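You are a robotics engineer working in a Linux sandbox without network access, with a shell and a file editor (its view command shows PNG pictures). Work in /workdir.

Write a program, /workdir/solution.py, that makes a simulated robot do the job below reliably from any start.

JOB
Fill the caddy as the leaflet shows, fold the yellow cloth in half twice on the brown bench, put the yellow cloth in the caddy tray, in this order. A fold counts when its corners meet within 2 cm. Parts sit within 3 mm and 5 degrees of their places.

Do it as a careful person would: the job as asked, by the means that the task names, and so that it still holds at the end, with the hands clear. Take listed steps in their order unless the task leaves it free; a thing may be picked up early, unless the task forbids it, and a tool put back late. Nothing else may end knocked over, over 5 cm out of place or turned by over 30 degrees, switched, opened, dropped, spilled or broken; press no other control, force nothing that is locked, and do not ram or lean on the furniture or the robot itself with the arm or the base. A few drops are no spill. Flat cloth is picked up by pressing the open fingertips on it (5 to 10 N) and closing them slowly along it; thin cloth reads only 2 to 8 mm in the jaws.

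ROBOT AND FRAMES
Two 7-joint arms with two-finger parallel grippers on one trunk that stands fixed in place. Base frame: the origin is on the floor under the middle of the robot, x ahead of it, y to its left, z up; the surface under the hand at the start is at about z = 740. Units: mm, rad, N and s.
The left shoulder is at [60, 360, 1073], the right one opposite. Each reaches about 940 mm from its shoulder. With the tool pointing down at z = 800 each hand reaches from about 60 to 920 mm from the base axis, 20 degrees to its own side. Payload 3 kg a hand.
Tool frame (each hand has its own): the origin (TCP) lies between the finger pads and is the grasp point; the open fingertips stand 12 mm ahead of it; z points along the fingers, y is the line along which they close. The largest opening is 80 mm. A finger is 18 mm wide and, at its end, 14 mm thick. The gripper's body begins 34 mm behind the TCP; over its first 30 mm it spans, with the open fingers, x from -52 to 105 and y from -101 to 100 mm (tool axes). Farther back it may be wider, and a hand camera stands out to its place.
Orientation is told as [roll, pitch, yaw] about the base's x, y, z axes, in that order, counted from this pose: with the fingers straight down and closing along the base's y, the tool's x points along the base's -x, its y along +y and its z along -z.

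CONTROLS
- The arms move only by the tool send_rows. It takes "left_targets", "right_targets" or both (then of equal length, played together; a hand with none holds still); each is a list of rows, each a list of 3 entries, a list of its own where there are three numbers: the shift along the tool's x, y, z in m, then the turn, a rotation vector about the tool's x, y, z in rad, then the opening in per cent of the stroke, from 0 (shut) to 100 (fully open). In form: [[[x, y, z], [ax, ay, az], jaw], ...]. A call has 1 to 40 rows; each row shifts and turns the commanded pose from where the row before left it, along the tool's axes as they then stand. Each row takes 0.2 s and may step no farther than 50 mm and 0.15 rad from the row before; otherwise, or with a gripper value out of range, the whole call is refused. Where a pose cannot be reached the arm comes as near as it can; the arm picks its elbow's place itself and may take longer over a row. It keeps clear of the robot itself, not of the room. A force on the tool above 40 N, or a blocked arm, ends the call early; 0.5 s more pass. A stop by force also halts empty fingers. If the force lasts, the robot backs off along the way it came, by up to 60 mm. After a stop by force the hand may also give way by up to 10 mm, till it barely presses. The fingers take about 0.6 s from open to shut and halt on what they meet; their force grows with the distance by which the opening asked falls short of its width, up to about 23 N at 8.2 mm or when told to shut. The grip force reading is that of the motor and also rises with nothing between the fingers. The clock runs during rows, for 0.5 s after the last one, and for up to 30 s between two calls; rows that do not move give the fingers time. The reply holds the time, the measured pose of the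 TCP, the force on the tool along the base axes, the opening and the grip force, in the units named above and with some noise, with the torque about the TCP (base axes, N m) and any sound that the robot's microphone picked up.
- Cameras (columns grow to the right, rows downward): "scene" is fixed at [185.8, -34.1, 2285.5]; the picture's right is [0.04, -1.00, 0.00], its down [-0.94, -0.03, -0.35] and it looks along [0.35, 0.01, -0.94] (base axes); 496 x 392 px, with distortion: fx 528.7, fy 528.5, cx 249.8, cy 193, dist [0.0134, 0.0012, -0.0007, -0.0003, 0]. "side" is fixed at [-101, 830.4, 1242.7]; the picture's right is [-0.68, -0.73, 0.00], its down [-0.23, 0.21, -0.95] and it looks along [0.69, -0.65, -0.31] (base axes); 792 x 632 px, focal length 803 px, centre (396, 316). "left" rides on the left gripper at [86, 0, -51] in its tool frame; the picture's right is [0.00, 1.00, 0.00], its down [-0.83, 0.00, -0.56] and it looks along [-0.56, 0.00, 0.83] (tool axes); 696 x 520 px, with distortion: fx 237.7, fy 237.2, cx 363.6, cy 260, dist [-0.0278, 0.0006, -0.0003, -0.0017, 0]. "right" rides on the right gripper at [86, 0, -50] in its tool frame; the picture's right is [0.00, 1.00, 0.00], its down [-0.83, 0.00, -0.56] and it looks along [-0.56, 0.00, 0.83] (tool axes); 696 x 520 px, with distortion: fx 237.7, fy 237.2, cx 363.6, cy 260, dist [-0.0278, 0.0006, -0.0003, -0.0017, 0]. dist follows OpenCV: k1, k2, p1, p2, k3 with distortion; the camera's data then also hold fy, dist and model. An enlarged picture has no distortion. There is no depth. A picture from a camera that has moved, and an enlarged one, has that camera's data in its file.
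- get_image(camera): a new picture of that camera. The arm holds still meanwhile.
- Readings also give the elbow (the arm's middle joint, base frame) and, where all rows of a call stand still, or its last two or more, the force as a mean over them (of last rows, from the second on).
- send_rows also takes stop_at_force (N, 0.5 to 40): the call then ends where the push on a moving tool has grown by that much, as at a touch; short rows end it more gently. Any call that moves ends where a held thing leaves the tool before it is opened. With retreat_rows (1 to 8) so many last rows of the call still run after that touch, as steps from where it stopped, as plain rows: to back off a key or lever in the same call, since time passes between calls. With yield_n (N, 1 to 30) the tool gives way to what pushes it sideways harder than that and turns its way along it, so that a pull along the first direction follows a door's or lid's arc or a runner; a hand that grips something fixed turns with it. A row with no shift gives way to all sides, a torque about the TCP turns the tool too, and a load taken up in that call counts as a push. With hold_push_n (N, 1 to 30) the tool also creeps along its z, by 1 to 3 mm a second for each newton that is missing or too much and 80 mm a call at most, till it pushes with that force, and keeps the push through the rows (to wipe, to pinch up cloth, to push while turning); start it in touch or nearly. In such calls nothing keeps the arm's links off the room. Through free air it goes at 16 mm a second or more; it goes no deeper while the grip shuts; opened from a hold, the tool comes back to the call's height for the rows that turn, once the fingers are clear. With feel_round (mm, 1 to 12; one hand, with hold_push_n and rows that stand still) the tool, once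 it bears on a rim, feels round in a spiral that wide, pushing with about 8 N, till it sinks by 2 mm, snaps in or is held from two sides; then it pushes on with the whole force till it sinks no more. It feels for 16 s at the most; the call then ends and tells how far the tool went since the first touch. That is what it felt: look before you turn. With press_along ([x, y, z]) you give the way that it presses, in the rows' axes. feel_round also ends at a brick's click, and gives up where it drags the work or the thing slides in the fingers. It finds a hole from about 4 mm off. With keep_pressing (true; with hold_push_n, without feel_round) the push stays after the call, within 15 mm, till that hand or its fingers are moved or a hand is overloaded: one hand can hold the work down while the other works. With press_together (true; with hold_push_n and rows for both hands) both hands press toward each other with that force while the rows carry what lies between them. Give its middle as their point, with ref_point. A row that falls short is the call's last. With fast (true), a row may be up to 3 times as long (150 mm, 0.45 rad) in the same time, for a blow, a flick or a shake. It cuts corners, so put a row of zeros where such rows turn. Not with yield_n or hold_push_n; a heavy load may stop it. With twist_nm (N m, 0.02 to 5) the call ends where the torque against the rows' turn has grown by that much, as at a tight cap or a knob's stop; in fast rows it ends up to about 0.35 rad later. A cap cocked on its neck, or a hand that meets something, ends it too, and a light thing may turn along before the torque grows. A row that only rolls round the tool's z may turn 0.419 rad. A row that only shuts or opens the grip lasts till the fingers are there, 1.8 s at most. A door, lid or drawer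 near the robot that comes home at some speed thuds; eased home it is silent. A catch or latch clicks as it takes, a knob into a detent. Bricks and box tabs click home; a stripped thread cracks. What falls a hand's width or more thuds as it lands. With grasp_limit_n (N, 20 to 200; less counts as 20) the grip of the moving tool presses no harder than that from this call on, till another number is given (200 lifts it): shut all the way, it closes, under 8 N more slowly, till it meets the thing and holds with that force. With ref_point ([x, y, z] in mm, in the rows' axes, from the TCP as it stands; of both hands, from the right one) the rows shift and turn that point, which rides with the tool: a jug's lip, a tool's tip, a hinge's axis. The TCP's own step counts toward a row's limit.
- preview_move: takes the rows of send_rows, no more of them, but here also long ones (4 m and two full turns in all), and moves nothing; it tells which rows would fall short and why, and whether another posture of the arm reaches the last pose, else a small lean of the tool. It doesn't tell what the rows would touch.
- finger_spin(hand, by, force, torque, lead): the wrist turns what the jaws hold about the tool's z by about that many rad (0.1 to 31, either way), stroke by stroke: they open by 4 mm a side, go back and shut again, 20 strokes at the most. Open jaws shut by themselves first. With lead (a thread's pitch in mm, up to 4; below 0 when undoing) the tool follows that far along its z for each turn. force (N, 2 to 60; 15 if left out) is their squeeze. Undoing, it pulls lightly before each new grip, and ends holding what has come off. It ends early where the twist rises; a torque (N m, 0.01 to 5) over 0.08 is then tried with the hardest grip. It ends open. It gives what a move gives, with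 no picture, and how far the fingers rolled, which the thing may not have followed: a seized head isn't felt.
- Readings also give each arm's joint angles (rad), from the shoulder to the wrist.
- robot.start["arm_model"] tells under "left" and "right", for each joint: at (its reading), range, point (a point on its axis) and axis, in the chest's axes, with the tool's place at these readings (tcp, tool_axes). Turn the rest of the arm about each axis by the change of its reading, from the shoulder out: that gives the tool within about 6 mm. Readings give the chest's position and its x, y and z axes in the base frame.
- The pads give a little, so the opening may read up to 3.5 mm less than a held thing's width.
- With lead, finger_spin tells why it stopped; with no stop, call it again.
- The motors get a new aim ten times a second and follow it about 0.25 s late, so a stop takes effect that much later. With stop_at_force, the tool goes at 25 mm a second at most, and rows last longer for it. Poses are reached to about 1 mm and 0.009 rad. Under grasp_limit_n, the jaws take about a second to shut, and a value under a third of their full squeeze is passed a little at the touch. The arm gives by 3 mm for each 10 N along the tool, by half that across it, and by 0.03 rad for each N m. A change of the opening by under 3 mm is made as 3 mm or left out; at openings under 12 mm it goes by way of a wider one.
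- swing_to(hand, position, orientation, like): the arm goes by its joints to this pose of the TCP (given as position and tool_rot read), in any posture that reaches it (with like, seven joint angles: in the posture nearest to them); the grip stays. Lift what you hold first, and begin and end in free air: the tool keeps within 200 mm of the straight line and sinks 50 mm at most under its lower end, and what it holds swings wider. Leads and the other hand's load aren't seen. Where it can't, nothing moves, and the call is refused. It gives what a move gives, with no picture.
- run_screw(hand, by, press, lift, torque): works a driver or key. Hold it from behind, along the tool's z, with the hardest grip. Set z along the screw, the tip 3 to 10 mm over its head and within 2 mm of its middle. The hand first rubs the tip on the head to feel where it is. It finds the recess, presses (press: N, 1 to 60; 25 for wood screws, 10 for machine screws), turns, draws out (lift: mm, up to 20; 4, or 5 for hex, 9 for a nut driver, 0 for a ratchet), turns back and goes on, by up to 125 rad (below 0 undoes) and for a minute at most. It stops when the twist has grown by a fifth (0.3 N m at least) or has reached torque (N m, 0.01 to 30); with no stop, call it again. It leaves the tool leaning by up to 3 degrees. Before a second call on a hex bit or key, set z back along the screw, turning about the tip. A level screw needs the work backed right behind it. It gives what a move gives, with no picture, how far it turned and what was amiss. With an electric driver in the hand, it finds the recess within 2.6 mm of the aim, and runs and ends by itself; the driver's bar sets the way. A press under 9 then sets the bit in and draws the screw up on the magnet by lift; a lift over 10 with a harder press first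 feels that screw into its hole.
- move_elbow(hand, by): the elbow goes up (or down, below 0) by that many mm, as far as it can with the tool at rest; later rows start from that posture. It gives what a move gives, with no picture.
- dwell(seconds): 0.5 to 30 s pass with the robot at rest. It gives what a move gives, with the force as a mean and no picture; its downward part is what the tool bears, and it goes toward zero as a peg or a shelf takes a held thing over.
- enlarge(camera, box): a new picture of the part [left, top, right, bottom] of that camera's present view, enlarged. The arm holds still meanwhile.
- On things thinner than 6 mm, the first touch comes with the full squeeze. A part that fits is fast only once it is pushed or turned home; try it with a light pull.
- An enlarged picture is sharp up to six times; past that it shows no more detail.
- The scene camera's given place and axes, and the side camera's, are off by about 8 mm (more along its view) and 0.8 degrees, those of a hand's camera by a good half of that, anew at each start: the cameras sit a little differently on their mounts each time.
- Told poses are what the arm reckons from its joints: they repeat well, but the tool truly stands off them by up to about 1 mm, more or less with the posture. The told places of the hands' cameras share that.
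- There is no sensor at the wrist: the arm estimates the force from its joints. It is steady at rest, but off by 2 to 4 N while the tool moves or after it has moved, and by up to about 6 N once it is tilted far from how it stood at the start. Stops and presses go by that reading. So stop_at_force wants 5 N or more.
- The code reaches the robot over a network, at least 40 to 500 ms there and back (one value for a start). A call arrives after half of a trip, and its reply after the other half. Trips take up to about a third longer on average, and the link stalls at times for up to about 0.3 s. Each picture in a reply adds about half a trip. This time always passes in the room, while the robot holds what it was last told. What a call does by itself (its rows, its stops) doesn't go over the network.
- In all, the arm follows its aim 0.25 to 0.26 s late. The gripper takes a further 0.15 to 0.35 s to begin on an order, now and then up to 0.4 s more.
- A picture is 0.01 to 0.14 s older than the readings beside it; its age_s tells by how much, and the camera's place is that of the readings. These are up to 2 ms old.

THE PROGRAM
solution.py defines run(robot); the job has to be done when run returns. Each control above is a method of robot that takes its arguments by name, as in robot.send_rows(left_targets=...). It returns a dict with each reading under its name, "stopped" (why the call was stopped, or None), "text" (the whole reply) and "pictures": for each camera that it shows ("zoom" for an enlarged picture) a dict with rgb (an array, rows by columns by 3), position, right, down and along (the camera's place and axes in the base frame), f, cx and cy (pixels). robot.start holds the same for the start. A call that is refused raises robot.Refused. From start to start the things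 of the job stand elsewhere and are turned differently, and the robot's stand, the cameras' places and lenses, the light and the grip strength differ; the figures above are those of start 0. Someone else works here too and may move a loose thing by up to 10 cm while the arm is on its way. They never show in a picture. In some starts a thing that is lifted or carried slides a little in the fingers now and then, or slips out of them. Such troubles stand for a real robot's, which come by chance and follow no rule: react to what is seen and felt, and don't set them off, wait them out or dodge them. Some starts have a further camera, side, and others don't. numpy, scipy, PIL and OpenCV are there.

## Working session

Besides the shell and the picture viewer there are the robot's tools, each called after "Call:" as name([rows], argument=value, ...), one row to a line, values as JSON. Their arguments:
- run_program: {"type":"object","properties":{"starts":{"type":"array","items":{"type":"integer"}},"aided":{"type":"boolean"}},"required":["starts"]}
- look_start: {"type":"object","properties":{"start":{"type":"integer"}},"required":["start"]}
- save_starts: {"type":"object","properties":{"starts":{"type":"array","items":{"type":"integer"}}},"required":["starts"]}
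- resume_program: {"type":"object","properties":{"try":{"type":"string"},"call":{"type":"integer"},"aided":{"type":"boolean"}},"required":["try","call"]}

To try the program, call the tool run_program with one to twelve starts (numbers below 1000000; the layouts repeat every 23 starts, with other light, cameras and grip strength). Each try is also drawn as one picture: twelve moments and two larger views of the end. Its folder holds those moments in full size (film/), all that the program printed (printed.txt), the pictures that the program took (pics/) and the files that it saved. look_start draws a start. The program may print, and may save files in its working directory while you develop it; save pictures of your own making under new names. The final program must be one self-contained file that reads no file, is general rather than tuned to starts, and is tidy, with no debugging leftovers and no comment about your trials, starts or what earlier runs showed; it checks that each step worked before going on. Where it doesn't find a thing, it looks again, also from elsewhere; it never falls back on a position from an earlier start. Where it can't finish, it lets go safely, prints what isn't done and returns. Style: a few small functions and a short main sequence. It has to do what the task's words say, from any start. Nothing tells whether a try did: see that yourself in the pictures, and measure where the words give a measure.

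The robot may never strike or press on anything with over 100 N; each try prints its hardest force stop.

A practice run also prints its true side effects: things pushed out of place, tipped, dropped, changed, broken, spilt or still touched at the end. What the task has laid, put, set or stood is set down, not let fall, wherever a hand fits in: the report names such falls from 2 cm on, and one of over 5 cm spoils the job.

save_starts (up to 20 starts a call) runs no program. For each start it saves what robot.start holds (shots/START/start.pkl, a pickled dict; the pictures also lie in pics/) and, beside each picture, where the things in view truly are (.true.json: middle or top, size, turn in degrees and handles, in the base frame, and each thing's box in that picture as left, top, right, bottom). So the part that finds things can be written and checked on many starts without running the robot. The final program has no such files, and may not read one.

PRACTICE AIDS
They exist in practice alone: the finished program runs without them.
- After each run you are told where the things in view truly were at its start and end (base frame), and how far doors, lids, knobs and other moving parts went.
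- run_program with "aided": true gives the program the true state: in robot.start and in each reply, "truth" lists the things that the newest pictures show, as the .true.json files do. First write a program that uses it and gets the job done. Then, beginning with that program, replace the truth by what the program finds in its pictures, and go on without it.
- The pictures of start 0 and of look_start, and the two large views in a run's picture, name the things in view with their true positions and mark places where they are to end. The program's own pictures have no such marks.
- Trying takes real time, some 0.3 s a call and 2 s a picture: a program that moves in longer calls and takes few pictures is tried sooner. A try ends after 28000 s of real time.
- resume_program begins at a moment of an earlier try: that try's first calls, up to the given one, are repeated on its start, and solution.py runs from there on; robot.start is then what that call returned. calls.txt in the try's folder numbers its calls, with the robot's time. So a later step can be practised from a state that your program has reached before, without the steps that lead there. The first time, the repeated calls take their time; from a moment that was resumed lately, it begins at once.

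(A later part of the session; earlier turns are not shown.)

Call:
run_program(starts=[47,59,64,65,48,49,56,57,58,50,61,66], aided=true)

```text
start 47: the program ran to its end; ended at 446 s after 210 calls; force stops 0; side effects: ck oil on the floor; ck brush on the floor; ck pen on the floor; ck filler on the floor; ck graphite on the floor; picture: runs/063_start47/film.png
truly, at the start (base frame, mm): door oil bottle middle [587.0, 335.0, 790.0], turned 36.0 degrees; round wax brush middle [849.0, 415.0, 800.0], turned -83.0 degrees; touch-up pen middle [739.0, 313.0, 796.0], turned -101.0 degrees; small wax tin middle [785.0, 642.0, 761.0], turned 128.0 degrees; filler stick middle [945.0, 463.0, 779.0], turned -108.0 degrees; lock graphite puffer middle [665.0, 331.0, 788.0], turned -121.0 degrees; yellow cloth middle [746.0, 227.0, 760.0], its own corners [[691.0, 232.0, 741.0], [744.0, 120.0, 741.0], [753.0, 213.0, 796.0], [802.0, 357.0, 741.0]], 25% lying open; brown bench top [871.0, 150.0, 740.0], turned -90.0 degrees; caddy tray top [790.0, -170.0, 748.0], turned -90.0 degrees; plywood caddy middle [730.0, -170.0, 762.0], turned -90.0 degrees
truly, at the end (base frame, mm): door oil bottle middle [197.0, 559.0, 20.0], turned 90.0 degrees; round wax brush middle [474.0, 579.0, 11.0], turned -92.0 degrees; touch-up pen middle [-560.0, -199.0, 8.0], turned -177.0 degrees; small wax tin middle [785.0, 642.0, 761.0], turned 128.0 degrees; filler stick middle [1062.0, 564.0, 14.0], turned -78.0 degrees; lock graphite puffer middle [339.0, 559.0, 12.0], turned -90.0 degrees; yellow cloth middle [778.0, -165.0, 754.0], its own corners [[712.0, -240.0, 752.0], [712.0, -238.0, 756.0], [706.0, -242.0, 749.0], [717.0, -252.0, 751.0]], 27% lying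 open; brown bench top [871.0, 150.0, 740.0], turned -90.0 degrees; caddy tray top [790.0, -170.0, 748.0], turned -90.0 degrees; plywood caddy middle [730.0, -170.0, 762.0], turned -90.0 degrees

start 59: the program ran to its end; ended at 643 s after 293 calls; force stops 0; side effects: ck brush on the floor; ck pen on the floor; ck wax on the floor; ck filler on the floor; ck graphite on the floor; picture: runs/063_start59/film.png
truly, at the start (base frame, mm): door oil bottle middle [816.0, 440.0, 790.0], turned 172.0 degrees; round wax brush middle [861.0, 507.0, 800.0], turned -51.0 degrees; touch-up pen middle [744.0, 390.0, 796.0], turned -126.0 degrees; small wax tin middle [565.0, 453.0, 761.0], turned -119.0 degrees; filler stick middle [720.0, 521.0, 779.0], turned 25.0 degrees; lock graphite puffer middle [674.0, 582.0, 788.0], turned -133.0 degrees; yellow cloth middle [722.0, 199.0, 766.0], its own corners [[676.0, 191.0, 747.0], [703.0, 76.0, 741.0], [670.0, 160.0, 741.0], [735.0, 334.0, 741.0]], 18% lying open; brown bench top [871.0, 150.0, 740.0], turned -90.0 degrees; caddy tray top [790.0, -170.0, 748.0], turned -90.0 degrees; plywood caddy middle [730.0, -170.0, 762.0], turned -90.0 degrees
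truly, at the end (base frame, mm): door oil bottle middle [824.0, 443.0, 790.0], turned -169.0 degrees; round wax brush middle [517.0, 142.0, 11.0], turned 122.0 degrees; touch-up pen middle [-10.0, 1265.0, 8.0], turned -36.0 degrees; small wax tin middle [163.0, 698.0, 21.0], turned -13.0 degrees; filler stick middle [62.0, 602.0, 14.0], turned 79.0 degrees; lock graphite puffer middle [197.0, 527.0, 12.0], turned -80.0 degrees; yellow cloth middle [786.0, -167.0, 753.0], its own corners [[729.0, -244.0, 754.0], [711.0, -243.0, 755.0], [714.0, -248.0, 751.0], [708.0, -231.0, 749.0]], 26% lying open; brown bench top [871.0, 150.0, 740.0], turned -90.0 degrees; caddy tray top [790.0, -170.0, 748.0], turned -90.0 degrees; plywood caddy middle [730.0, -170.0, 762.0], turned -90.0 degrees; leaflet middle [1096.0, 18.0, 873.0], turned -86.0 degrees

start 64: the program ran to its end; ended at 694 s after 279 calls; force stops 0; side effects: ck oil on the floor; ck brush on the floor; ck pen on the floor; ck wax on the floor; ck graphite on the floor; picture: runs/063_start64/film.png
truly, at the start (base frame, mm): door oil bottle middle [765.0, 154.0, 790.0], turned -111.0 degrees; round wax brush middle [778.0, 39.0, 800.0], turned -121.0 degrees; touch-up pen middle [684.0, -129.0, 796.0], turned -83.0 degrees; small wax tin middle [774.0, -84.0, 761.0], turned -4.0 degrees; filler stick middle [615.0, -69.0, 779.0], turned 54.0 degrees; lock graphite puffer middle [854.0, 17.0, 788.0], turned 108.0 degrees; yellow cloth middle [747.0, -298.0, 766.0], its own corners [[696.0, -299.0, 743.0], [745.0, -418.0, 741.0], [705.0, -346.0, 800.0], [769.0, -153.0, 741.0]], 20% lying open; brown bench top [871.0, -350.0, 740.0], turned -90.0 degrees; caddy tray top [790.0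, -670.0, 748.0], turned -90.0 degrees; plywood caddy middle [730.0, -670.0, 762.0], turned -90.0 degrees
truly, at the end (base frame, mm): door oil bottle middle [121.0, 356.0, 20.0], turned 66.0 degrees; round wax brush middle [515.0, 471.0, 11.0], turned -125.0 degrees; touch-up pen middle [-406.0, 2073.0, 8.0], turned -180.0 degrees; small wax tin middle [69.0, 1285.0, 27.0], turned 95.0 degrees; filler stick middle [989.0, 68.0, 754.0], turned 0.0 degrees; lock graphite puffer middle [535.0, 559.0, 12.0], turned 90.0 degrees; yellow cloth middle [726.0, -9.0, 744.0], its own corners [[682.0, -188.0, 741.0], [600.0, 119.0, 741.0], [674.0, 156.0, 742.0], [688.0, -163.0, 743.0]], 56% lying open; brown bench top [871.0, -350.0, 740.0], turned -90.0 degrees; caddy tray top [790.0, -670.0, 748.0], turned -90.0 degrees; plywood caddy middle [730.0, -670.0, 762.0], turned -90.0 degrees
t
    raise Exception("out of time")
Exception: out of time

start 65: the program ran to its end; ended at 739 s after 329 calls; force stops 0; side effects: ck oil on the floor; ck brush on the floor; ck pen on the floor; ck wax on the floor; ck filler on the floor; ck graphite on the floor; picture: runs/063_start65/film.png
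truly, at the start (base frame, mm): door oil bottle middle [831.0, 237.0, 790.0], turned 115.0 degrees; round wax brush middle [792.0, 361.0, 800.0], turned -80.0 degrees; touch-up pen middle [709.0, 292.0, 796.0], turned -56.0 degrees; small wax tin middle [873.0, 365.0, 761.0], turned -159.0 degrees; filler stick middle [622.0, 168.0, 779.0], turned 96.0 degrees; lock graphite puffer middle [725.0, 355.0, 788.0], turned 108.0 degrees; yellow cloth middle [811.0, 60.0, 761.0], its own corners [[758.0, 71.0, 741.0], [786.0, -53.0, 741.0], [802.0, 21.0, 790.0], [858.0, 211.0, 741.0]], 27% lying open; brown bench top [871.0, 0.0, 740.0], turned -90.0 degrees; caddy tray top [790.0, -320.0, 748.0], turned -90.0 degrees; plywood caddy middle [730.0, -320.0, 762.0], turned -90.0 degrees
truly, at the end (base frame, mm): door oil bottle middle [-358.0, 925.0, 20.0], turned -29.0 degrees; round wax brush middle [267.0, 181.0, 11.0], turned -141.0 degrees; touch-up pen middle [362.0, 963.0, 8.0], turned 113.0 degrees; small wax tin middle [1220.0, 105.0, 27.0], turned 114.0 degrees; filler stick middle [477.0, 1546.0, 14.0], turned -133.0 degrees; lock graphite puffer middle [149.0, 558.0, 12.0], turned 90.0 degrees; yellow cloth middle [777.0, -315.0, 752.0], its own corners [[709.0, -386.0, 750.0], [707.0, -396.0, 750.0], [708.0, -394.0, 752.0], [709.0, -386.0, 749.0]], 27% lying open; brown bench top [871.0, 0.0, 740.0], turned -90.0 degrees; caddy tray top [790.0, -320.0, 748.0], turned -90.0 degrees; plywood caddy middle [730.0, -320.0, 762.0], turned -90.0 degrees; leaflet middle [1088.0, -69.0, 873.0], turned -98.0 degrees

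start 48: the program ran to its end; ended at 569 s after 246 calls; force stops 0; side effects: ck oil on the floor; ck brush on the floor; ck wax on the floor; ck filler on the floor; ck graphite on the floor; picture: runs/063_start48/film.png
truly, at the start (base frame, mm): door oil bottle middle [534.0, 279.0, 790.0], turned 48.0 degrees; round wax brush middle [727.0, 312.0, 800.0], turned -78.0 degrees; touch-up pen middle [812.0, 197.0, 796.0], turned -81.0 degrees; small wax tin middle [662.0, 412.0, 761.0], turned -42.0 degrees; filler stick middle [637.0, 186.0, 779.0], turned 105.0 degrees; lock graphite puffer middle [586.0, 180.0, 788.0], turned -64.0 degrees; yellow cloth middle [802.0, -29.0, 761.0], its own corners [[760.0, -23.0, 741.0], [789.0, -143.0, 741.0], [790.0, -53.0, 796.0], [819.0, 107.0, 741.0]], 22% lying open; brown bench top [871.0, -50.0, 740.0], turned -90.0 degrees; caddy tray top [790.0, -370.0, 748.0], turned -90.0 degrees; plywood caddy middle [730.0, -370.0, 762.0], turned -90.0 degrees
truly, at the end (base frame, mm): door oil bottle middle [505.0, 841.0, 20.0], turned 92.0 degrees; round wax brush middle [316.0, 516.0, 11.0], turned -84.0 degrees; touch-up pen middle [865.0, 207.0, 748.0], turned -80.0 degrees; small wax tin middle [986.0, 575.0, 27.0], turned -142.0 degrees; filler stick middle [297.0, 1078.0, 14.0], turned -106.0 degrees; lock graphite puffer middle [366.0, 832.0, 12.0], turned 95.0 degrees; yellow cloth middle [784.0, -370.0, 752.0], its own corners [[721.0, -458.0, 750.0], [714.0, -439.0, 752.0], [713.0, -441.0, 754.0], [713.0, -453.0, 749.0]], 27% lying open; brown bench top [871.0, -50.0, 740.0], turned -90.0 degrees; caddy tray top [790.0, -370.0, 748.0], turned -90.0 degrees; plywood caddy middle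 [730.0, -370.0, 762.0], turned -90.0 degrees; leaflet middle [1048.0, -176.0, 873.0], turned -92.0 degrees

start 49: the program ran to its end; ended at 748 s after 352 calls; force stops 0; side effects: ck oil on the floor; ck brush on the floor; ck pen on the floor; ck wax on the floor; ck filler on the floor; ck graphite on the floor; picture: runs/063_start49/film.png
truly, at the start (base frame, mm): door oil bottle middle [695.0, 53.0, 790.0], turned -146.0 degrees; round wax brush middle [807.0, 117.0, 800.0], turned -95.0 degrees; touch-up pen middle [716.0, 190.0, 796.0], turned -69.0 degrees; small wax tin middle [614.0, 143.0, 761.0], turned -130.0 degrees; filler stick middle [587.0, 46.0, 779.0], turned 30.0 degrees; lock graphite puffer middle [621.0, 292.0, 788.0], turned -128.0 degrees; yellow cloth middle [761.0, -119.0, 761.0], its own corners [[713.0, -97.0, 741.0], [705.0, -219.0, 743.0], [727.0, -140.0, 796.0], [818.0, 13.0, 741.0]], 23% lying open; brown bench top [871.0, -150.0, 740.0], turned -90.0 degrees; caddy tray top [790.0, -470.0, 748.0], turned -90.0 degrees
truly, at the end (base frame, mm): door oil bottle middle [281.0, 559.0, 20.0], turned -88.0 degrees; round wax brush middle [447.0, 738.0, 11.0], turned 96.0 degrees; touch-up pen middle [-463.0, -638.0, 8.0], turned 14.0 degrees; small wax tin middle [375.0, 558.0, 21.0], turned -110.0 degrees; filler stick middle [172.0, 603.0, 14.0], turned 79.0 degrees; lock graphite puffer middle [125.0, 258.0, 12.0], turned 71.0 degrees; yellow cloth middle [592.0, -4.0, 742.0], its own corners [[520.0, -166.0, 741.0], [514.0, 148.0, 743.0], [521.0, 156.0, 743.0], [517.0, -160.0, 741.0]], 53% lying open; brown bench top [871.0, -150.0, 740.0], turned -90.0 degrees; caddy tray top [790.0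, -470.0, 748.0], turned -90.0 degrees; plywood caddy middle [730.0, -470.0, 762.0], turned -90.0 degrees
t
    raise Exception("out of time")
Exception: out of time

start 56: the program ran to its end; ended at 774 s after 309 calls; force stops 0; side effects: ck oil on the floor; ck brush on the floor; ck pen on the floor; ck wax on the floor; ck filler on the floor; ck graphite on the floor; picture: runs/063_start56/film.png
truly, at the start (base frame, mm): door oil bottle middle [860.0, 296.0, 790.0], turned -79.0 degrees; round wax brush middle [828.0, 482.0, 800.0], turned -83.0 degrees; touch-up pen middle [699.0, 321.0, 796.0], turned -125.0 degrees; small wax tin middle [603.0, 159.0, 761.0], turned 138.0 degrees; filler stick middle [566.0, 338.0, 779.0], turned 38.0 degrees; lock graphite puffer middle [587.0, 279.0, 788.0], turned -166.0 degrees; yellow cloth middle [806.0, 116.0, 770.0], its own corners [[770.0, 97.0, 741.0], [803.0, 0.0, 741.0], [756.0, 78.0, 783.0], [797.0, 247.0, 741.0]], 19% lying open; brown bench top [871.0, 50.0, 740.0], turned -90.0 degrees; caddy tray top [790.0, -270.0, 748.0], turned -90.0 degrees; plywood caddy middle [730.0, -270.0, 762.0], turned -90.0 degrees
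truly, at the end (base frame, mm): door oil bottle middle [179.0, 586.0, 20.0], turned -86.0 degrees; round wax brush middle [413.0, 783.0, 11.0], turned 118.0 degrees; touch-up pen middle [-725.0, 1173.0, 8.0], turned 113.0 degrees; small wax tin middle [397.0, 528.0, 27.0], turned 163.0 degrees; filler stick middle [337.0, 565.0, 14.0], turned 85.0 degrees; lock graphite puffer middle [1237.0, 166.0, 12.0], turned 175.0 degrees; yellow cloth middle [623.0, 65.0, 744.0], its own corners [[564.0, 152.0, 741.0], [558.0, 141.0, 749.0], [557.0, 142.0, 748.0], [564.0, 143.0, 743.0]], 27% lying open; brown bench top [871.0, 50.0, 740.0], turned -90.0 degrees; caddy tray top [790.0, -270.0, 748.0], turned -90.0 degrees
t
    raise Exception("out of time")
Exception: out of time

start 57: the program ran to its end; ended at 764 s after 335 calls; force stops 0; side effects: ck brush on the floor; ck pen on the floor; ck filler on the floor; ck graphite on the floor; picture: runs/063_start57/film.png
truly, at the start (base frame, mm): door oil bottle middle [671.0, 570.0, 790.0], turned -112.0 degrees; round wax brush middle [740.0, 459.0, 800.0], turned -117.0 degrees; touch-up pen middle [815.0, 274.0, 796.0], turned -76.0 degrees; small wax tin middle [756.0, 542.0, 761.0], turned 43.0 degrees; filler stick middle [604.0, 452.0, 779.0], turned 12.0 degrees; lock graphite puffer middle [752.0, 323.0, 788.0], turned 53.0 degrees; yellow cloth middle [826.0, 71.0, 761.0], its own corners [[770.0, 47.0, 744.0], [864.0, -26.0, 762.0], [808.0, 36.0, 800.0], [810.0, 220.0, 741.0]], 22% lying open; brown bench top [871.0, 50.0, 740.0], turned -90.0 degrees; caddy tray top [790.0, -270.0, 748.0], turned -90.0 degrees; plywood caddy middle [730.0, -270.0, 762.0], turned -90.0 degrees
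truly, at the end (base frame, mm): door oil bottle middle [671.0, 570.0, 790.0], turned -112.0 degrees; round wax brush middle [454.0, 682.0, 11.0], turned -81.0 degrees; touch-up pen middle [193.0, 254.0, 8.0], turned -137.0 degrees; small wax tin middle [756.0, 542.0, 761.0], turned 43.0 degrees; filler stick middle [157.0, 455.0, 14.0], turned 105.0 degrees; lock graphite puffer middle [-2865.0, 2299.0, 12.0], turned 155.0 degrees; yellow cloth middle [654.0, 59.0, 742.0], its own corners [[494.0, 107.0, 726.0], [501.0, 116.0, 723.0], [799.0, 155.0, 741.0], [797.0, 152.0, 743.0]], 52% lying open; brown bench top [871.0, 50.0, 740.0], turned -90.0 degrees; caddy tray top [790.0, -270.0, 748.0], turned -90.0 degrees
t
    raise Exception("out of time")
Exception: out of time

start 58: the program ran to its end; ended at 695 s after 308 calls; force stops 4, the hardest at 40 N; side effects: ck brush on the floor; ck pen on the floor; ck wax on the floor; ck filler on the floor; ck graphite on the floor; picture: runs/063_start58/film.png
truly, at the start (base frame, mm): door oil bottle middle [580.0, 206.0, 790.0], turned 114.0 degrees; round wax brush middle [640.0, 213.0, 800.0], turned -95.0 degrees; touch-up pen middle [682.0, 278.0, 796.0], turned -63.0 degrees; small wax tin middle [747.0, 190.0, 761.0], turned 97.0 degrees; filler stick middle [826.0, 345.0, 779.0], turned -176.0 degrees; lock graphite puffer middle [822.0, 207.0, 788.0], turned 142.0 degrees; yellow cloth middle [805.0, 23.0, 763.0], its own corners [[746.0, 23.0, 741.0], [790.0, -97.0, 741.0], [774.0, 8.0, 805.0], [857.0, 162.0, 741.0]], 22% lying open; brown bench top [871.0, -50.0, 740.0], turned -90.0 degrees; caddy tray top [790.0, -370.0, 748.0], turned -90.0 degrees; plywood caddy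 middle [730.0, -370.0, 762.0], turned -90.0 degrees
truly, at the end (base frame, mm): door oil bottle middle [535.0, 220.0, 760.0], turned 93.0 degrees; round wax brush middle [408.0, 809.0, 11.0], turned 112.0 degrees; touch-up pen middle [380.0, 315.0, 8.0], turned -109.0 degrees; small wax tin middle [49.0, 450.0, 27.0], turned -147.0 degrees; filler stick middle [188.0, 604.0, 14.0], turned -103.0 degrees; lock graphite puffer middle [6.0, 606.0, 12.0], turned -60.0 degrees; yellow cloth middle [779.0, -364.0, 752.0], its own corners [[712.0, -446.0, 750.0], [709.0, -437.0, 751.0], [709.0, -435.0, 754.0], [710.0, -443.0, 749.0]], 27% lying open; brown bench top [871.0, -50.0, 740.0], turned -90.0 degrees; caddy tray top [790.0, -370.0, 748.0], turned -90.0 degrees; plywood caddy middle [730.0, -370.0, 762.0], turned -90.0 degrees

start 50: the program ran to its end; ended at 745 s after 325 calls; force stops 0; side effects: ck oil on the floor; ck brush on the floor; ck pen on the floor; ck wax on the floor; ck filler on the floor; ck graphite on the floor; picture: runs/063_start50/film.png
truly, at the start (base frame, mm): door oil bottle middle [818.0, 129.0, 790.0], turned -75.0 degrees; round wax brush middle [642.0, 116.0, 800.0], turned -86.0 degrees; touch-up pen middle [749.0, 143.0, 796.0], turned -54.0 degrees; small wax tin middle [611.0, 218.0, 761.0], turned 141.0 degrees; filler stick middle [744.0, 325.0, 779.0], turned -95.0 degrees; lock graphite puffer middle [569.0, 46.0, 788.0], turned -174.0 degrees; yellow cloth middle [791.0, -99.0, 764.0], its own corners [[745.0, -99.0, 741.0], [783.0, -205.0, 741.0], [739.0, -134.0, 790.0], [820.0, 52.0, 758.0]], 21% lying open; brown bench top [871.0, -150.0, 740.0], turned -90.0 degrees; caddy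 tray top [790.0, -470.0, 748.0], turned -90.0 degrees; plywood caddy middle [730.0, -470.0, 762.0], turned -90.0 degrees
truly, at the end (base frame, mm): door oil bottle middle [148.0, 442.0, 20.0], turned -62.0 degrees; round wax brush middle [578.0, 34.0, 11.0], turned 99.0 degrees; touch-up pen middle [-150.0, -386.0, 8.0], turned -158.0 degrees; small wax tin middle [310.0, 548.0, 27.0], turned 28.0 degrees; filler stick middle [30.0, 665.0, 14.0], turned -94.0 degrees; lock graphite puffer middle [169.0, 484.0, 12.0], turned -77.0 degrees; yellow cloth middle [730.0, 21.0, 743.0], its own corners [[767.0, -178.0, 741.0], [574.0, -52.0, 741.0], [701.0, 230.0, 741.0], [642.0, 91.0, 743.0]], 62% lying open; brown bench top [871.0, -150.0, 740.0], turned -90.0 degrees; caddy tray top [790.0, -470.0, 748.0], turned -90.0 degrees; plywood caddy middle [730.0, -470.0, 762.0], turned -90.0 degrees
t
    raise Exception("out of time")
Exception: out of time

start 61: the program ran to its end; ended at 444 s after 209 calls; force stops 0; side effects: ck oil on the floor; ck brush on the floor; ck pen on the floor; ck wax on the floor; ck filler on the floor; ck graphite on the floor; picture: runs/063_start61/film.png
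truly, at the start (base frame, mm): door oil bottle middle [752.0, 535.0, 790.0], turned -33.0 degrees; round wax brush middle [702.0, 457.0, 800.0], turned -58.0 degrees; touch-up pen middle [833.0, 324.0, 796.0], turned -97.0 degrees; small wax tin middle [835.0, 400.0, 761.0], turned -174.0 degrees; filler stick middle [702.0, 299.0, 779.0], turned 119.0 degrees; lock graphite puffer middle [603.0, 421.0, 788.0], turned -23.0 degrees; yellow cloth middle [792.0, 101.0, 762.0], its own corners [[739.0, 95.0, 747.0], [760.0, -27.0, 741.0], [739.0, 74.0, 778.0], [770.0, 214.0, 741.0]], 22% lying open; brown bench top [871.0, 50.0, 740.0], turned -90.0 degrees; caddy tray top [790.0, -270.0, 748.0], turned -90.0 degrees; plywood caddy middle [730.0, -270.0, 762.0], turned -90.0 degrees
truly, at the end (base frame, mm): door oil bottle middle [212.0, 505.0, 20.0], turned -78.0 degrees; round wax brush middle [540.0, 315.0, 11.0], turned 104.0 degrees; touch-up pen middle [-152.0, 713.0, 8.0], turned 179.0 degrees; small wax tin middle [397.0, 562.0, 21.0], turned -175.0 degrees; filler stick middle [385.0, 230.0, 14.0], turned -71.0 degrees; lock graphite puffer middle [-1467.0, 1230.0, 12.0], turned 155.0 degrees; yellow cloth middle [776.0, -264.0, 756.0], its own corners [[717.0, -341.0, 753.0], [714.0, -345.0, 751.0], [720.0, -343.0, 750.0], [713.0, -339.0, 749.0]], 26% lying open; brown bench top [871.0, 50.0, 740.0], turned -90.0 degrees; caddy tray top [790.0, -270.0, 748.0], turned -90.0 degrees; plywood caddy middle [730.0, -270.0, 762.0], turned -90.0 degrees

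start 66: the program ran to its end; ended at 710 s after 330 calls; force stops 0; side effects: ck oil on the floor; ck brush on the floor; ck pen on the floor; ck wax on the floor; ck filler on the floor; ck graphite on the floor; picture: runs/063_start66/film.png
truly, at the start (base frame, mm): door oil bottle middle [668.0, 224.0, 790.0], turned 37.0 degrees; round wax brush middle [819.0, 240.0, 800.0], turned -74.0 degrees; touch-up pen middle [620.0, 95.0, 796.0], turned -89.0 degrees; small wax tin middle [778.0, 328.0, 761.0], turned -58.0 degrees; filler stick middle [557.0, 246.0, 779.0], turned 5.0 degrees; lock graphite puffer middle [918.0, 139.0, 788.0], turned 166.0 degrees; yellow cloth middle [776.0, -45.0, 765.0], its own corners [[730.0, -50.0, 741.0], [805.0, -153.0, 741.0], [735.0, -80.0, 798.0], [777.0, 100.0, 755.0]], 22% lying open; brown bench top [871.0, -150.0, 740.0], turned -90.0 degrees; caddy tray top [790.0, -470.0, 748.0], turned -90.0 degrees; plywood caddy middle [730.0, -470.0, 762.0], turned -90.0 degrees
truly, at the end (base frame, mm): door oil bottle middle [249.0, 408.0, 20.0], turned -150.0 degrees; round wax brush middle [566.0, 544.0, 11.0], turned -95.0 degrees; touch-up pen middle [502.0, 991.0, 8.0], turned 73.0 degrees; small wax tin middle [363.0, 559.0, 21.0], turned -63.0 degrees; filler stick middle [91.0, 686.0, 14.0], turned 65.0 degrees; lock graphite puffer middle [1218.0, 1637.0, 12.0], turned 22.0 degrees; yellow cloth middle [703.0, -1.0, 741.0], its own corners [[676.0, -157.0, 743.0], [600.0, -161.0, 741.0], [597.0, 156.0, 741.0], [674.0, 157.0, 743.0]], 64% lying open; brown bench top [871.0, -150.0, 740.0], turned -90.0 degrees; caddy tray top [790.0, -470.0, 748.0], turned -90.0 degrees; plywood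 caddy middle [730.0, -470.0, 762.0], turned -90.0 degrees
t
    raise Exception("out of time")
Exception: out of time
```

```bash
cd /workdir; for s in 47 59 64 65 48 49 56 57 58 50 61 66; do echo "== $s $(tail -1 runs/063_start$s/log.txt | sed 's/.*real/real/')"; grep -e STATE -e TROUBLE -e TRAY -e STOPPED runs/063_start$s/log.txt | sed -e 's/^\[[0-9]* c\([0-9]*\)\]/\1/' -e 's/ \[\[.*//' -e 's/STATE //' -e 's/ TRUE.*//' -e 's/HALF /H/' -e 's/MISS /M/' -e 's/ None open_out 0 0/ open/' -e 's/ 0 open_out [0-9] / o/' | awk '/ o[0-9] |open H/{printf "%s:%s ",$1,$2; next}{printf "%s | ",substr($0,1,70)}END{print ""}'; done
```

```text
== 47 real 966
45:o0 49 STOPPED stopped in row 10 (right hand): the held thing left the too | 50 STOPPED stopped in row 1 (right hand): the held thing left the tool | 63:o0 79 0 slide_out 0 0 H235 M378 | 88 0 fold 1 0 H237 M383 | 110 1 turn_round 0 0 H3 M315 | 120 1 slide_out 1 0 H4 M315 | 131 1 fold 2 0 H4 M304 | 155 2 slide_out 0 0 H10 M14 | 166 2 slide_out 1 0 H9 M15 | 171 TROUBLE a hand did not get there: None [0.0, 0.0] | 177 2 slide_out 2 0 H9 M15 | 182 TROUBLE a hand did not get there: None [0.0, 0.0] | 188 2 stow 3 0 H9 M15 | 203 TRAY H13 M15 | 
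== 59 real 1469
29 STOPPED stopped in row 3 (left hand): the held thing left the tool; | 50:o0 57 STOPPED stopped in row 21 (right hand): the held thing left the too | 57 TROUBLE the cloth slipped out [3.7, 0.0] | 64:o0 80:o0 96 0 slide_out 0 0 H236 M393 | 105 0 fold 1 0 H236 M391 | 127 1 turn_round 0 0 H5 M316 | 137 1 slide_out 1 0 H5 M316 | 148:o0 164:o0 180 0 slide_out 0 0 H236 M393 | 189 0 fold 1 0 H236 M395 | 211 1 turn_round 0 0 H18 M320 | 221 1 slide_out 1 0 H18 M320 | 232 1 fold 2 0 H18 M309 | 256 2 slide_out 0 0 H17 M30 | 267 2 stow 1 0 H17 M29 | 282 TRAY H16 M25 | 
== 64 real 1667
39 STOPPED stopped in row 3 (left hand): the held thing left the tool; | 50:o0 63:o0 79:o0 95 0 slide_out 0 0 H233 M391 | 104 0 fold 1 0 H238 M392 | 121 TROUBLE a hand did not get there: None [27.7, 27.7] | 125:o0 141:o1 157 0 slide_out 0 2 H240 M376 | 166 0 fold 1 2 H240 M392 | 183 TROUBLE a hand did not get there: None [27.7, 27.7] | 187:o2 191 STOPPED stopped in row 11 (right hand): the held thing left the to | 204:o3 220 0 slide_out 0 4 H236 M396 | 229 0 fold 1 4 H239 M397 | 246 TROUBLE a hand did not get there: None [27.7, 27.7] | 250:o4 254 STOPPED stopped in row 9 (left hand): the held thing left the tool | 255 STOPPED stopped in row 3 (right hand): the held thing left the too | 268:o5 
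== 65 real 1828
50:o0 66:o0 82:o0 86 STOPPED stopped in row 9 (left hand): the held thing left the tool; | 99:o1 110:o2 114 STOPPED stopped in row 10 (right hand): the held thing left the to | 115 STOPPED stopped in row 2 (left hand): the held thing left the tool | 128:o3 144 0 slide_out 0 0 H206 M361 | 153:o0 169 0 slide_out 0 0 H195 M372 | 178 0 slide_out 1 0 H197 M372 | 187:o0 203 0 slide_out 0 1 H217 M378 | 212 0 fold 1 1 H213 M379 | 234 1 turn_round 0 1 H4 M316 | 244 1 slide_out 1 1 H4 M315 | 255 1 fold 2 1 H4 M307 | 279 2 slide_out 0 1 H7 M9 | 290 2 slide_out 1 1 H3 M14 | 301 2 stow 2 1 H2 M15 | 316 TRAY H2 M10 | 
== 48 real 1302
50:o0 54 STOPPED stopped in row 10 (right hand): the held thing left the too | 67:o0 83 0 slide_out 0 0 H182 M349 | 92:o0 108 0 slide_out 0 0 H198 M371 | 117:o0 133 0 slide_out 0 0 H198 M373 | 142 0 fold 1 0 H199 M373 | 164 1 turn_round 0 0 H5 M317 | 174 1 slide_out 1 0 H5 M316 | 185 1 fold 2 0 H4 M316 | 209 2 slide_out 0 0 H12 M19 | 220 2 stow 1 0 H13 M19 | 235 TRAY H9 M20 | 
== 49 real 1873
50:o0 55 STOPPED stopped in row 3 (left hand): the held thing left the tool; | 58 TROUBLE the pinch did not take [52.2, 80.0] | 63:o0 71 TROUBLE the pinch did not take [51.9, 51.9] | 75:o1 83 TROUBLE the pinch did not take [52.2, 51.6] | 87:o0 95 TROUBLE the pinch did not take [51.9, 51.9] | 99:o1 107 TROUBLE the pinch did not take [51.6, 51.6] | 113:o0 117 STOPPED stopped in row 9 (left hand): the held thing left the tool | 124:o1 134:o2 138 STOPPED stopped in row 11 (left hand): the held thing left the too | 151:o0 167 0 slide_out 0 0 H240 M392 | 176 0 fold 1 0 H240 M393 | 193 TROUBLE a hand did not get there: None [27.8, 27.8] | 197:o0 213:o0 229 0 slide_out 0 0 H239 M394 | 238 0 fold 1 0 H238 M392 | 255 TROUBLE a hand did not get there: None [27.8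, 27.8] | 259:o0 263 STOPPED stopped in row 10 (left hand): the held thing left the too | 276:o1 292 0 slide_out 0 0 H237 M397 | 301 0 fold 1 0 H241 M397 | 318 TROUBLE a hand did not get there: None [27.8, 27.8] | 322:o0 
== 56 real 1900
50:o0 54 STOPPED stopped in row 10 (left hand): the held thing left the tool | 67:o0 83:o0 87 STOPPED stopped in row 11 (right hand): the held thing left the too | 100:o0 116 0 slide_out 0 0 H267 M398 | 125 0 fold 1 0 H266 M397 | 147 1 turn_round 0 0 H2 M313 | 157 1 slide_out 1 0 H2 M314 | 168 1 fold 2 0 H5 M306 | 187 TROUBLE a hand did not get there: None [28.3, 27.6] | 191:o0 195 STOPPED stopped in row 11 (left hand): the held thing left the too | 208:o0 224 0 slide_out 0 0 H263 M412 | 233 0 fold 1 0 H248 M407 | 255 1 turn_round 0 0 H4 M309 | 265 1 slide_out 1 0 H4 M311 | 276 1 fold 2 0 H4 M306 | 295 TROUBLE a hand did not get there: None [27.8, 27.6] | 299:o0 
== 57 real 1890
40:o0 44 STOPPED stopped in row 8 (right hand): the held thing left the tool | 57:o0 75:o1 79 STOPPED stopped in row 10 (right hand): the held thing left the too | 92:o0 108:o0 124 0 slide_out 0 0 H256 M376 | 133 0 fold 1 0 H287 M388 | 155:o0 171:o0 187 0 slide_out 0 0 H240 M394 | 196 0 fold 1 0 H239 M395 | 218 1 turn_round 0 0 H12 M317 | 228 1 slide_out 1 0 H11 M316 | 239:o0 255:o0 271 0 slide_out 0 0 H235 M394 | 280 0 fold 1 0 H239 M396 | 302 1 turn_round 0 0 H9 M317 | 312 1 slide_out 1 0 H9 M316 | 323:o0 
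== 58 real 1578
29 STOPPED stopped in row 4 (left hand): the held thing left the tool; | 50:o0 66:o0 82:o0 98:o0 114 0 slide_out 0 0 H235 M389 | 117 STOPPED stopped in row 5 (left hand): the force on the tool passed | 117 TROUBLE a hand did not get there: stopped in row 5 (left hand): th | 121 0 slide_out 1 0 H235 M389 | 124 STOPPED stopped in row 5 (left hand): the force on the tool passed | 124 TROUBLE a hand did not get there: stopped in row 5 (left hand): th | 128 0 slide_out 2 0 H235 M389 | 131 STOPPED stopped in row 5 (left hand): the force on the tool passed | 131 TROUBLE a hand did not get there: stopped in row 5 (left hand): th | 135 0 slide_out 3 0 H235 M389 | 138 STOPPED stopped in row 5 (left hand): the force on the tool passed | 138 TROUBLE a hand did not get there: stopped in row 5 (left hand): th | 142:o0 158 0 slide_out 0 0 H237 M395 | 167:o0 183 0 slide_out 0 1 H195 M372 | 192 0 slide_out 1 1 H196 M377 | 201 0 fold 2 1 H201 M374 | 223 1 turn_round 0 1 H4 M317 | 233 1 slide_out 1 1 H5 M318 | 244 1 fold 2 1 H5 M317 | 268 2 slide_out 0 1 H5 M6 | 279 2 stow 1 1 H5 M6 | 294 TRAY H4 M11 | 
== 50 real 1700
50:o0 54 STOPPED stopped in row 11 (right hand): the held thing left the too | 67:o0 83 0 slide_out 0 0 H239 M396 | 92:o0 108 0 slide_out 0 0 H196 M375 | 117 0 fold 1 0 H197 M376 | 134 TROUBLE a hand did not get there: None [28.0, 28.0] | 138:o0 154:o1 170 0 slide_out 0 2 H234 M395 | 179 0 fold 1 2 H237 M394 | 196 TROUBLE a hand did not get there: None [27.7, 28.0] | 200:o2 216:o3 232 0 slide_out 0 4 H237 M396 | 241 0 fold 1 4 H236 M396 | 258 TROUBLE a hand did not get there: None [27.7, 28.0] | 262:o4 266 STOPPED stopped in row 9 (right hand): the held thing left the too | 279:o5 295:o6 299 STOPPED stopped in row 11 (left hand): the held thing left the too |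 312:o7 
== 61 real 998
50:o0 54 STOPPED stopped in row 9 (right hand): the held thing left the tool | 67:o0 83:o0 99 0 slide_out 0 0 H236 M390 | 108 0 fold 1 0 H238 M391 | 130 1 turn_round 0 0 H6 M314 | 140 1 slide_out 1 0 H5 M313 | 151 1 fold 2 0 H6 M305 | 175 2 slide_out 0 0 H12 M15 | 186 2 stow 1 0 H13 M14 | 201 TRAY H5 M8 | 
== 66 real 1658
50:o0 66:o0 82 0 slide_out 0 0 H236 M395 | 91 0 fold 1 0 H238 M397 | 108 TROUBLE a hand did not get there: None [27.8, 27.8] | 112:o0 116 STOPPED stopped in row 10 (right hand): the held thing left the to | 129:o1 145 0 slide_out 0 0 H236 M396 | 154 0 fold 1 0 H237 M394 | 171 TROUBLE a hand did not get there: None [27.8, 27.8] | 175:o0 191 0 slide_out 0 1 H234 M393 | 200 0 slide_out 1 1 H235 M394 | 209:o1 225 0 slide_out 0 0 H197 M376 | 234 0 fold 1 0 H197 M375 | 251 TROUBLE a hand did not get there: None [27.8, 27.8] | 255:o0 271 0 slide_out 0 1 H235 M394 | 280 0 fold 1 1 H239 M395 | 297 TROUBLE a hand did not get there: None [27.8, 27.8] | 301:o1 305 STOPPED stopped in row 9 (right hand): the held thing left the too | 318:o2 
```

```bash
cd /workdir; grep -h SHORT runs/063_*/log.txt | sed -e 's/  */ /g' -e 's/[][()]//g' | cut -c1-330
```

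```text
374 c171 SHORT {'left': 555.5, 215.9, 796.8, 554.59, 215.96, 767.35, 'right': 544.6, 98.9, 793.3, 543.16, 98.49, 767.35} 'row 4: the arm would meet the other arm; short by 4.0 mm and 0.0 rad'
394 c182 SHORT {'left': 553.9, 214.3, 798.2, 553.98, 214.6 , 767.35, 'right': 542.6, 97.8, 793.1, 541.6 , 97.56, 767.35} 'row 4: the arm would meet the other arm; short by 5.0 mm and 0.0 rad'
437 c193 SHORT {'left': 514. , 132.8, 773.6, 488.67, 132.72, 772.2 , 'right':  522.9, -147. , 774.8,  492.16, -147.29, 772.2 } 'row 3: joint 6 at its end 1 is at the shoulder; short by 6.0 mm and 0.0 rad'
588 c255 SHORT {'left': 516.3, 135.5, 774. , 490.98, 135.63, 772.2 , 'right':  521.2, -141.9, 774.7,  490.09, -142.15, 772.2 } 'row 3: joint 6 at its end 1 is at the shoulder; short by 6.0 mm and 0.0 rad'
738 c318 SHORT {'left': 507.8, 134.3, 773. , 491.58, 134.38, 772.2 , 'right':  515.7, -144.1, 776.6,  491.38, -143.99, 772.2 } 'row 4: joint 6 at its end 1 is at the shoulder; short by 9.0 mm and 0.0 rad'
300 c134 SHORT {'left': 500.1, 135.6, 773.8, 490.58, 136.11, 772.2 , 'right':  518.4, -144.4, 775.1,  498.38, -144.09, 772.2 } 'row 4: joint 6 at its end 1 is at the shoulder; short by 10.0 mm and 0.0 rad'
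448 c196 SHORT {'left': 505.4, 136.2, 773.4, 489.49, 136.11, 772.2 , 'right':  520.8, -142.1, 775.5,  495.95, -142.63, 772.2 } 'row 4: joint 6 at its end 1 is at the shoulder; short by 9.0 mm and 0.0 rad'
598 c258 SHORT {'left': 506.1, 141.2, 773.9, 489.67, 141.71, 772.2 , 'right':  514.9, -140.5, 774.6,  495.08, -140.97, 772.2 } 'row 4: joint 6 at its end 1 is at the shoulder; short by 3.0 mm and 0.0 rad'
477 c187 SHORT {'left': 575.6, 116.6, 775.1, 553.9 , 117.37, 772.15, 'right': 550.9, 9.4, 773.6, 534.84, 9.51, 772.01} 'row 4: joint 6 at its end 1 is at the shoulder; short by 6.0 mm and 0.0 rad'
762 c295 SHORT {'left': 578.6, 127.2, 776. , 543.96, 127.52, 772.16, 'right': 553.4, 19.5, 774.7, 523.73, 20.13, 771.99} 'row 2: joint 6 at its end 1 is at the shoulder; short by 5.0 mm and 0.0 rad'
275 c117 SHORT {'left': 565.2, 120. , 805.7, 563.42, 118.56, 767.35, 'right':  561.5, -165. , 803.7,  562.11, -163.92, 767.35} 
290 c124 SHORT {'left': 566.1, 118.9, 806.7, 563.51, 118.56, 767.35, 'right':  563.2, -164.2, 804.7,  562.25, -164.72, 767.35} 
305 c131 SHORT {'left': 565.6, 119. , 806.3, 563.58, 118.17, 767.35, 'right':  562.4, -163.6, 804.3,  561.71, -164.15, 767.35} 
320 c138 SHORT {'left': 567. , 119.1, 806. , 564.11, 118.91, 767.35, 'right':  562.6, -165.5, 802.5,  562.09, -164.72, 767.35} 
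307 c121 SHORT {'left': 508.6, 134.5, 773.9, 491.46, 134.44, 772.2 , 'right':  518.3, -144. , 776.3,  493.34, -143.46, 772.2 } 'row 4: joint 6 at its end 1 is at the shoulder; short by 9.0 mm and 0.0 rad'
477 c183 SHORT {'left': 510. , 140.7, 774.6, 489.72, 140.07, 772.2 , 'right':  518.7, -140.2, 775.6,  493.86, -140.42, 772.2 } 'row 3: joint 6 at its end 1 is at the shoulder; short by 5.0 mm and 0.0 rad'
635 c246 SHORT {'left': 533.3, 137.6, 775. , 491.34, 136.88, 772.2 , 'right':  542.9, -148. , 774.8,  493.53, -148.05, 772.2 } 'row 1: joint 6 at its end 1 is at the shoulder; short by 8.0 mm and 0.0 rad'
224 c108 SHORT {'left': 507.8, 128.3, 773. , 490.98, 128.49, 772.2 , 'right':  529.1, -153.4, 775.5,  507.24, -154.32, 772.2 } 'row 4: joint 6 at its end 1 is at the shoulder; short by 5.0 mm and 0.0 rad'
369 c171 SHORT {'left': 505.7, 123. , 773.9, 489.48, 123.45, 772.2 , 'right':  528.8, -155.3, 775.5,  508.19, -155.58, 772.2 } 'row 4: joint 6 at its end 1 is at the shoulder; short by 4.0 mm and 0.0 rad'
556 c251 SHORT {'left': 508.2, 124.9, 774.2, 490.98, 124.58, 772.2 , 'right':  532.6, -157. , 774.4,  511.45, -157.65, 772.2 } 'row 4: joint 6 at its end 1 is at the shoulder; short by 4.0 mm and 0.0 rad'
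662 c297 SHORT {'left': 512.2, 124.2, 774.3, 491.55, 124.33, 772.2 , 'right':  541.8, -157.2, 775. ,  511.71, -156.5 , 772.2 } 'row 3: joint 6 at its end 1 is at the shoulder; short by 10.0 mm and 0.0 rad'
```

```bash
cd /workdir; for s in 59:137 65:144 65:169 48:83 48:108 57:228 57:312 58:158 50:83 66:191; do r=${s%:*}; c=${s#*:}; echo "== $s"; awk -v c=$c '{split($2,a,/[c\]]/); if (a[2]>=c && a[2]<=c+11) print}' runs/063_start$r/log.txt | grep -e STATE -e oblong -e "] open" -e overhang -e slid | sed -e 's/ open [0-9].*top.*//' -e 's/^\[[0-9]* c/[/' -e 's/\], \[/|/g' -e 's/, / /g' -e 's/  */ /g' | cut -c1-150; done
```

```text
== 59:137
[137] SEEN 0.52 True TRUE [[531 275 745|533 280 743|845 314 741|843 309 743]]
[137] oblong [156.5 323.33 157.18 314. ] 1.029
[137] oblong [156.5 323.33 157.18 314. ] 1.029
[137] overhang -14.414890801475508 -29.456072000685253
[137] STATE 1 slide_out 1 0 HALF 5 MISS 316 [[531 275 745|533 280 743|845 314 741|843 309 743]]
[144] slid TRUE [[494 211 722|497 215 721|795 259 741|792 254 743]]
[148] SEEN 0.51 True TRUE [[494 211 722|497 215 721|795 259 741|792 254 743]]
[148] oblong [146.46 325.14 156.76 297.28] 1.067
[148] oblong [146.46 325.14 156.76 297.28] 1.067
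[148] STATE 0 open_out 2 0 HALF 6 MISS 305 [[494 211 722|497 215 721|795 259 741|792 254 743]]
== 65:144
[144] SEEN 0.81 True TRUE [[773 193 753|775 -77 743|570 -93 741|572 221 743]]
[144] open 314 [0.97 0.82] True 0.81
[144] overhang -53.43227197536248 -51.96340853701645
[144] STATE 0 slide_out 0 0 HALF 206 MISS 361 [[773 193 753|775 -77 743|570 -93 741|572 221 743]]
[149] slid TRUE [[739 225 755|738 -85 750|507 -83 729|501 227 739]]
[153] SEEN 0.87 True TRUE [[739 225 755|738 -85 750|507 -83 729|501 227 739]]
[153] open 305 [1. 0.17] True 0.87
[153] STATE 0 open_out 1 0 HALF 238 MISS 392 [[739 225 755|738 -85 750|507 -83 729|501 227 739]]
== 65:169
[169] SEEN 0.82 True TRUE [[534 229 741|538 -88 741|732 -86 742|729 225 744]]
[169] open 318 [0.88 1. ] True 0.82
[169] overhang -15.471367414739461 -20.104090152017534
[169] STATE 0 slide_out 0 0 HALF 195 MISS 372 [[534 229 741|538 -88 741|732 -86 742|729 225 744]]
[174] slid TRUE [[510 230 741|503 -82 740|700 -90 742|705 223 744]]
[178] SEEN 0.83 True TRUE [[510 230 741|503 -82 740|700 -90 742|705 223 744]]
[178] open 313 [0.85 0.99] True 0.83
[178] overhang 8.361221177061225 15.413651502963944
[178] STATE 0 slide_out 1 0 HALF 197 MISS 372 [[510 230 741|503 -82 740|700 -90 742|705 223 744]]
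== 48:83
[83] SEEN 0.72 True TRUE [[715 141 743|782 -138 742|605 -182 741|555 127 741]]
[83] open 313 [0.99 1. ] True 0.72
[83] overhang -36.75642955697015 -86.15319995944571
[83] STATE 0 slide_out 0 0 HALF 182 MISS 349 [[715 141 743|782 -138 742|605 -182 741|555 127 741]]
[88] slid TRUE [[662 165 743|692 -138 742|504 -136 730|503 175 733]]
[92] SEEN 0.75 True TRUE [[662 165 743|692 -138 742|504 -136 730|503 175 733]]
[92] open 303 [0.74 0.62] True 0.75
[92] STATE 0 open_out 1 0 HALF 188 MISS 366 [[662 165 743|692 -138 742|504 -136 730|503 175 733]]
== 48:108
[108] SEEN 0.82 True TRUE [[537 183 741|537 -131 745|732 -133 743|735 177 743]]
[108] open 315 [0.99 0.99] True 0.82
[108] overhang -18.930546275880147 -19.35501266290248
[108] STATE 0 slide_out 0 0 HALF 198 MISS 371 [[537 183 741|537 -131 745|732 -133 743|735 177 743]]
[113] slid TRUE [[503 177 737|503 -133 733|699 -137 743|701 175 743]]
[117] SEEN 0.82 True TRUE [[503 177 736|503 -133 733|699 -137 743|701 175 743]]
[117] open 305 [0.95 0.68] True 0.82
[117] STATE 0 open_out 1 0 HALF 198 MISS 370 [[503 177 736|503 -133 733|699 -137 743|701 175 743]]
== 57:228
[228] SEEN 0.52 True TRUE [[534 181 742|536 192 741|849 206 741|848 203 743]]
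[228] oblong [159.16 323.43 153.17 313.54] 1.033
[228] oblong [159.16 323.43 153.17 313.54] 1.033
[228] overhang -17.6681299458005 -23.15247279875291
[228] STATE 1 slide_out 1 0 HALF 11 MISS 316 [[534 181 742|536 192 741|849 206 741|848 203 743]]
[235] slid TRUE [[494 106 722|499 118 719|797 150 741|796 146 743]]
[239] SEEN 0.51 True TRUE [[494 106 722|499 117 719|797 150 741|796 146 743]]
[239] oblong [152.37 321.07 153.84 294.73] 1.063
[239] oblong [152.37 321.07 153.84 294.73] 1.063
[239] STATE 0 open_out 2 0 HALF 12 MISS 306 [[494 106 722|499 117 719|797 150 741|796 146 743]]
== 57:312
[312] SEEN 0.52 True TRUE [[537 185 742|540 193 741|853 200 741|852 197 743]]
[312] oblong [156.52 321.35 154.03 315.41] 1.036
[312] oblong [156.52 321.35 154.03 315.41] 1.036
[312] overhang -20.377020066840714 -22.05929873001662
[312] STATE 1 slide_out 1 0 HALF 9 MISS 316 [[537 185 742|540 193 741|853 200 741|852 197 743]]
[319] slid TRUE [[494 107 726|501 116 722|799 155 741|797 152 743]]
[323] SEEN 0.51 True TRUE [[494 107 726|501 116 723|799 155 741|797 152 743]]
[323] oblong [153.13 321.72 154.32 296.67] 1.07
[323] oblong [153.13 321.72 154.32 296.67] 1.07
[323] STATE 0 open_out 2 0 HALF 11 MISS 309 [[494 107 726|501 116 723|799 155 741|797 152 743]]
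== 58:158
[158] SEEN 0.87 True TRUE [[518 187 741|523 -129 741|753 -130 742|755 183 748]]
[158] open 317 [1. 1.] True 0.87
[158] overhang 1.4865544208065558 -4.545482067015655
[158] STATE 0 slide_out 0 0 HALF 237 MISS 395 [[518 187 741|523 -129 741|753 -130 742|755 183 748]]
[163] slid TRUE [[503 182 736|505 -132 730|738 -136 743|741 180 748]]
[167] SEEN 0.88 True TRUE [[503 182 736|505 -132 730|738 -136 743|741 180 748]]
[167] open 308 [0.91 0.26] True 0.88
[167] STATE 0 open_out 1 0 HALF 238 MISS 395 [[503 182 736|505 -132 730|738 -136 743|741 180 748]]
== 50:83
[83] SEEN 0.83 True TRUE [[751 -153 743|513 -129 741|549 188 741|781 150 747]]
[83] open 318 [0.99 1. ] True 0.83
[83] overhang -28.88959282431449 4.712549496245288
[83] STATE 0 slide_out 0 0 HALF 239 MISS 396 [[751 -153 743|513 -129 741|549 188 741|781 150 747]]
[88] slid TRUE [[739 -159 743|506 -159 726|504 160 735|733 150 764]]
[92] SEEN 0.86 True TRUE [[739 -159 743|506 -159 726|504 160 735|733 150 764]]
[92] open 311 [0.68 0.33] True 0.86
[92] STATE 0 open_out 1 0 HALF 233 MISS 396 [[739 -159 743|506 -159 726|504 160 735|733 150 764]]
== 66:191
[191] SEEN 0.89 True TRUE [[517 -147 741|750 -158 743|773 151 742|540 167 741]]
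[191] open 315 [0.81 0.78] True 0.89
[191] overhang -21.255647403429066 1.8265381103757363
[191] STATE 0 slide_out 0 1 HALF 234 MISS 393 [[517 -147 741|750 -158 743|773 151 742|540 167 741]]
[196] slid TRUE [[506 -156 741|741 -152 743|738 162 742|503 154 733]]
[200] SEEN 0.89 True TRUE [[506 -156 741|741 -152 743|738 162 742|503 154 733]]
[200] open 308 [0.39 0.82] True 0.89
[200] overhang 15.708035148566069 11.28656591764019
[200] STATE 0 slide_out 1 1 HALF 235 MISS 394 [[506 -156 741|741 -152 743|738 162 742|503 154 733]]
```

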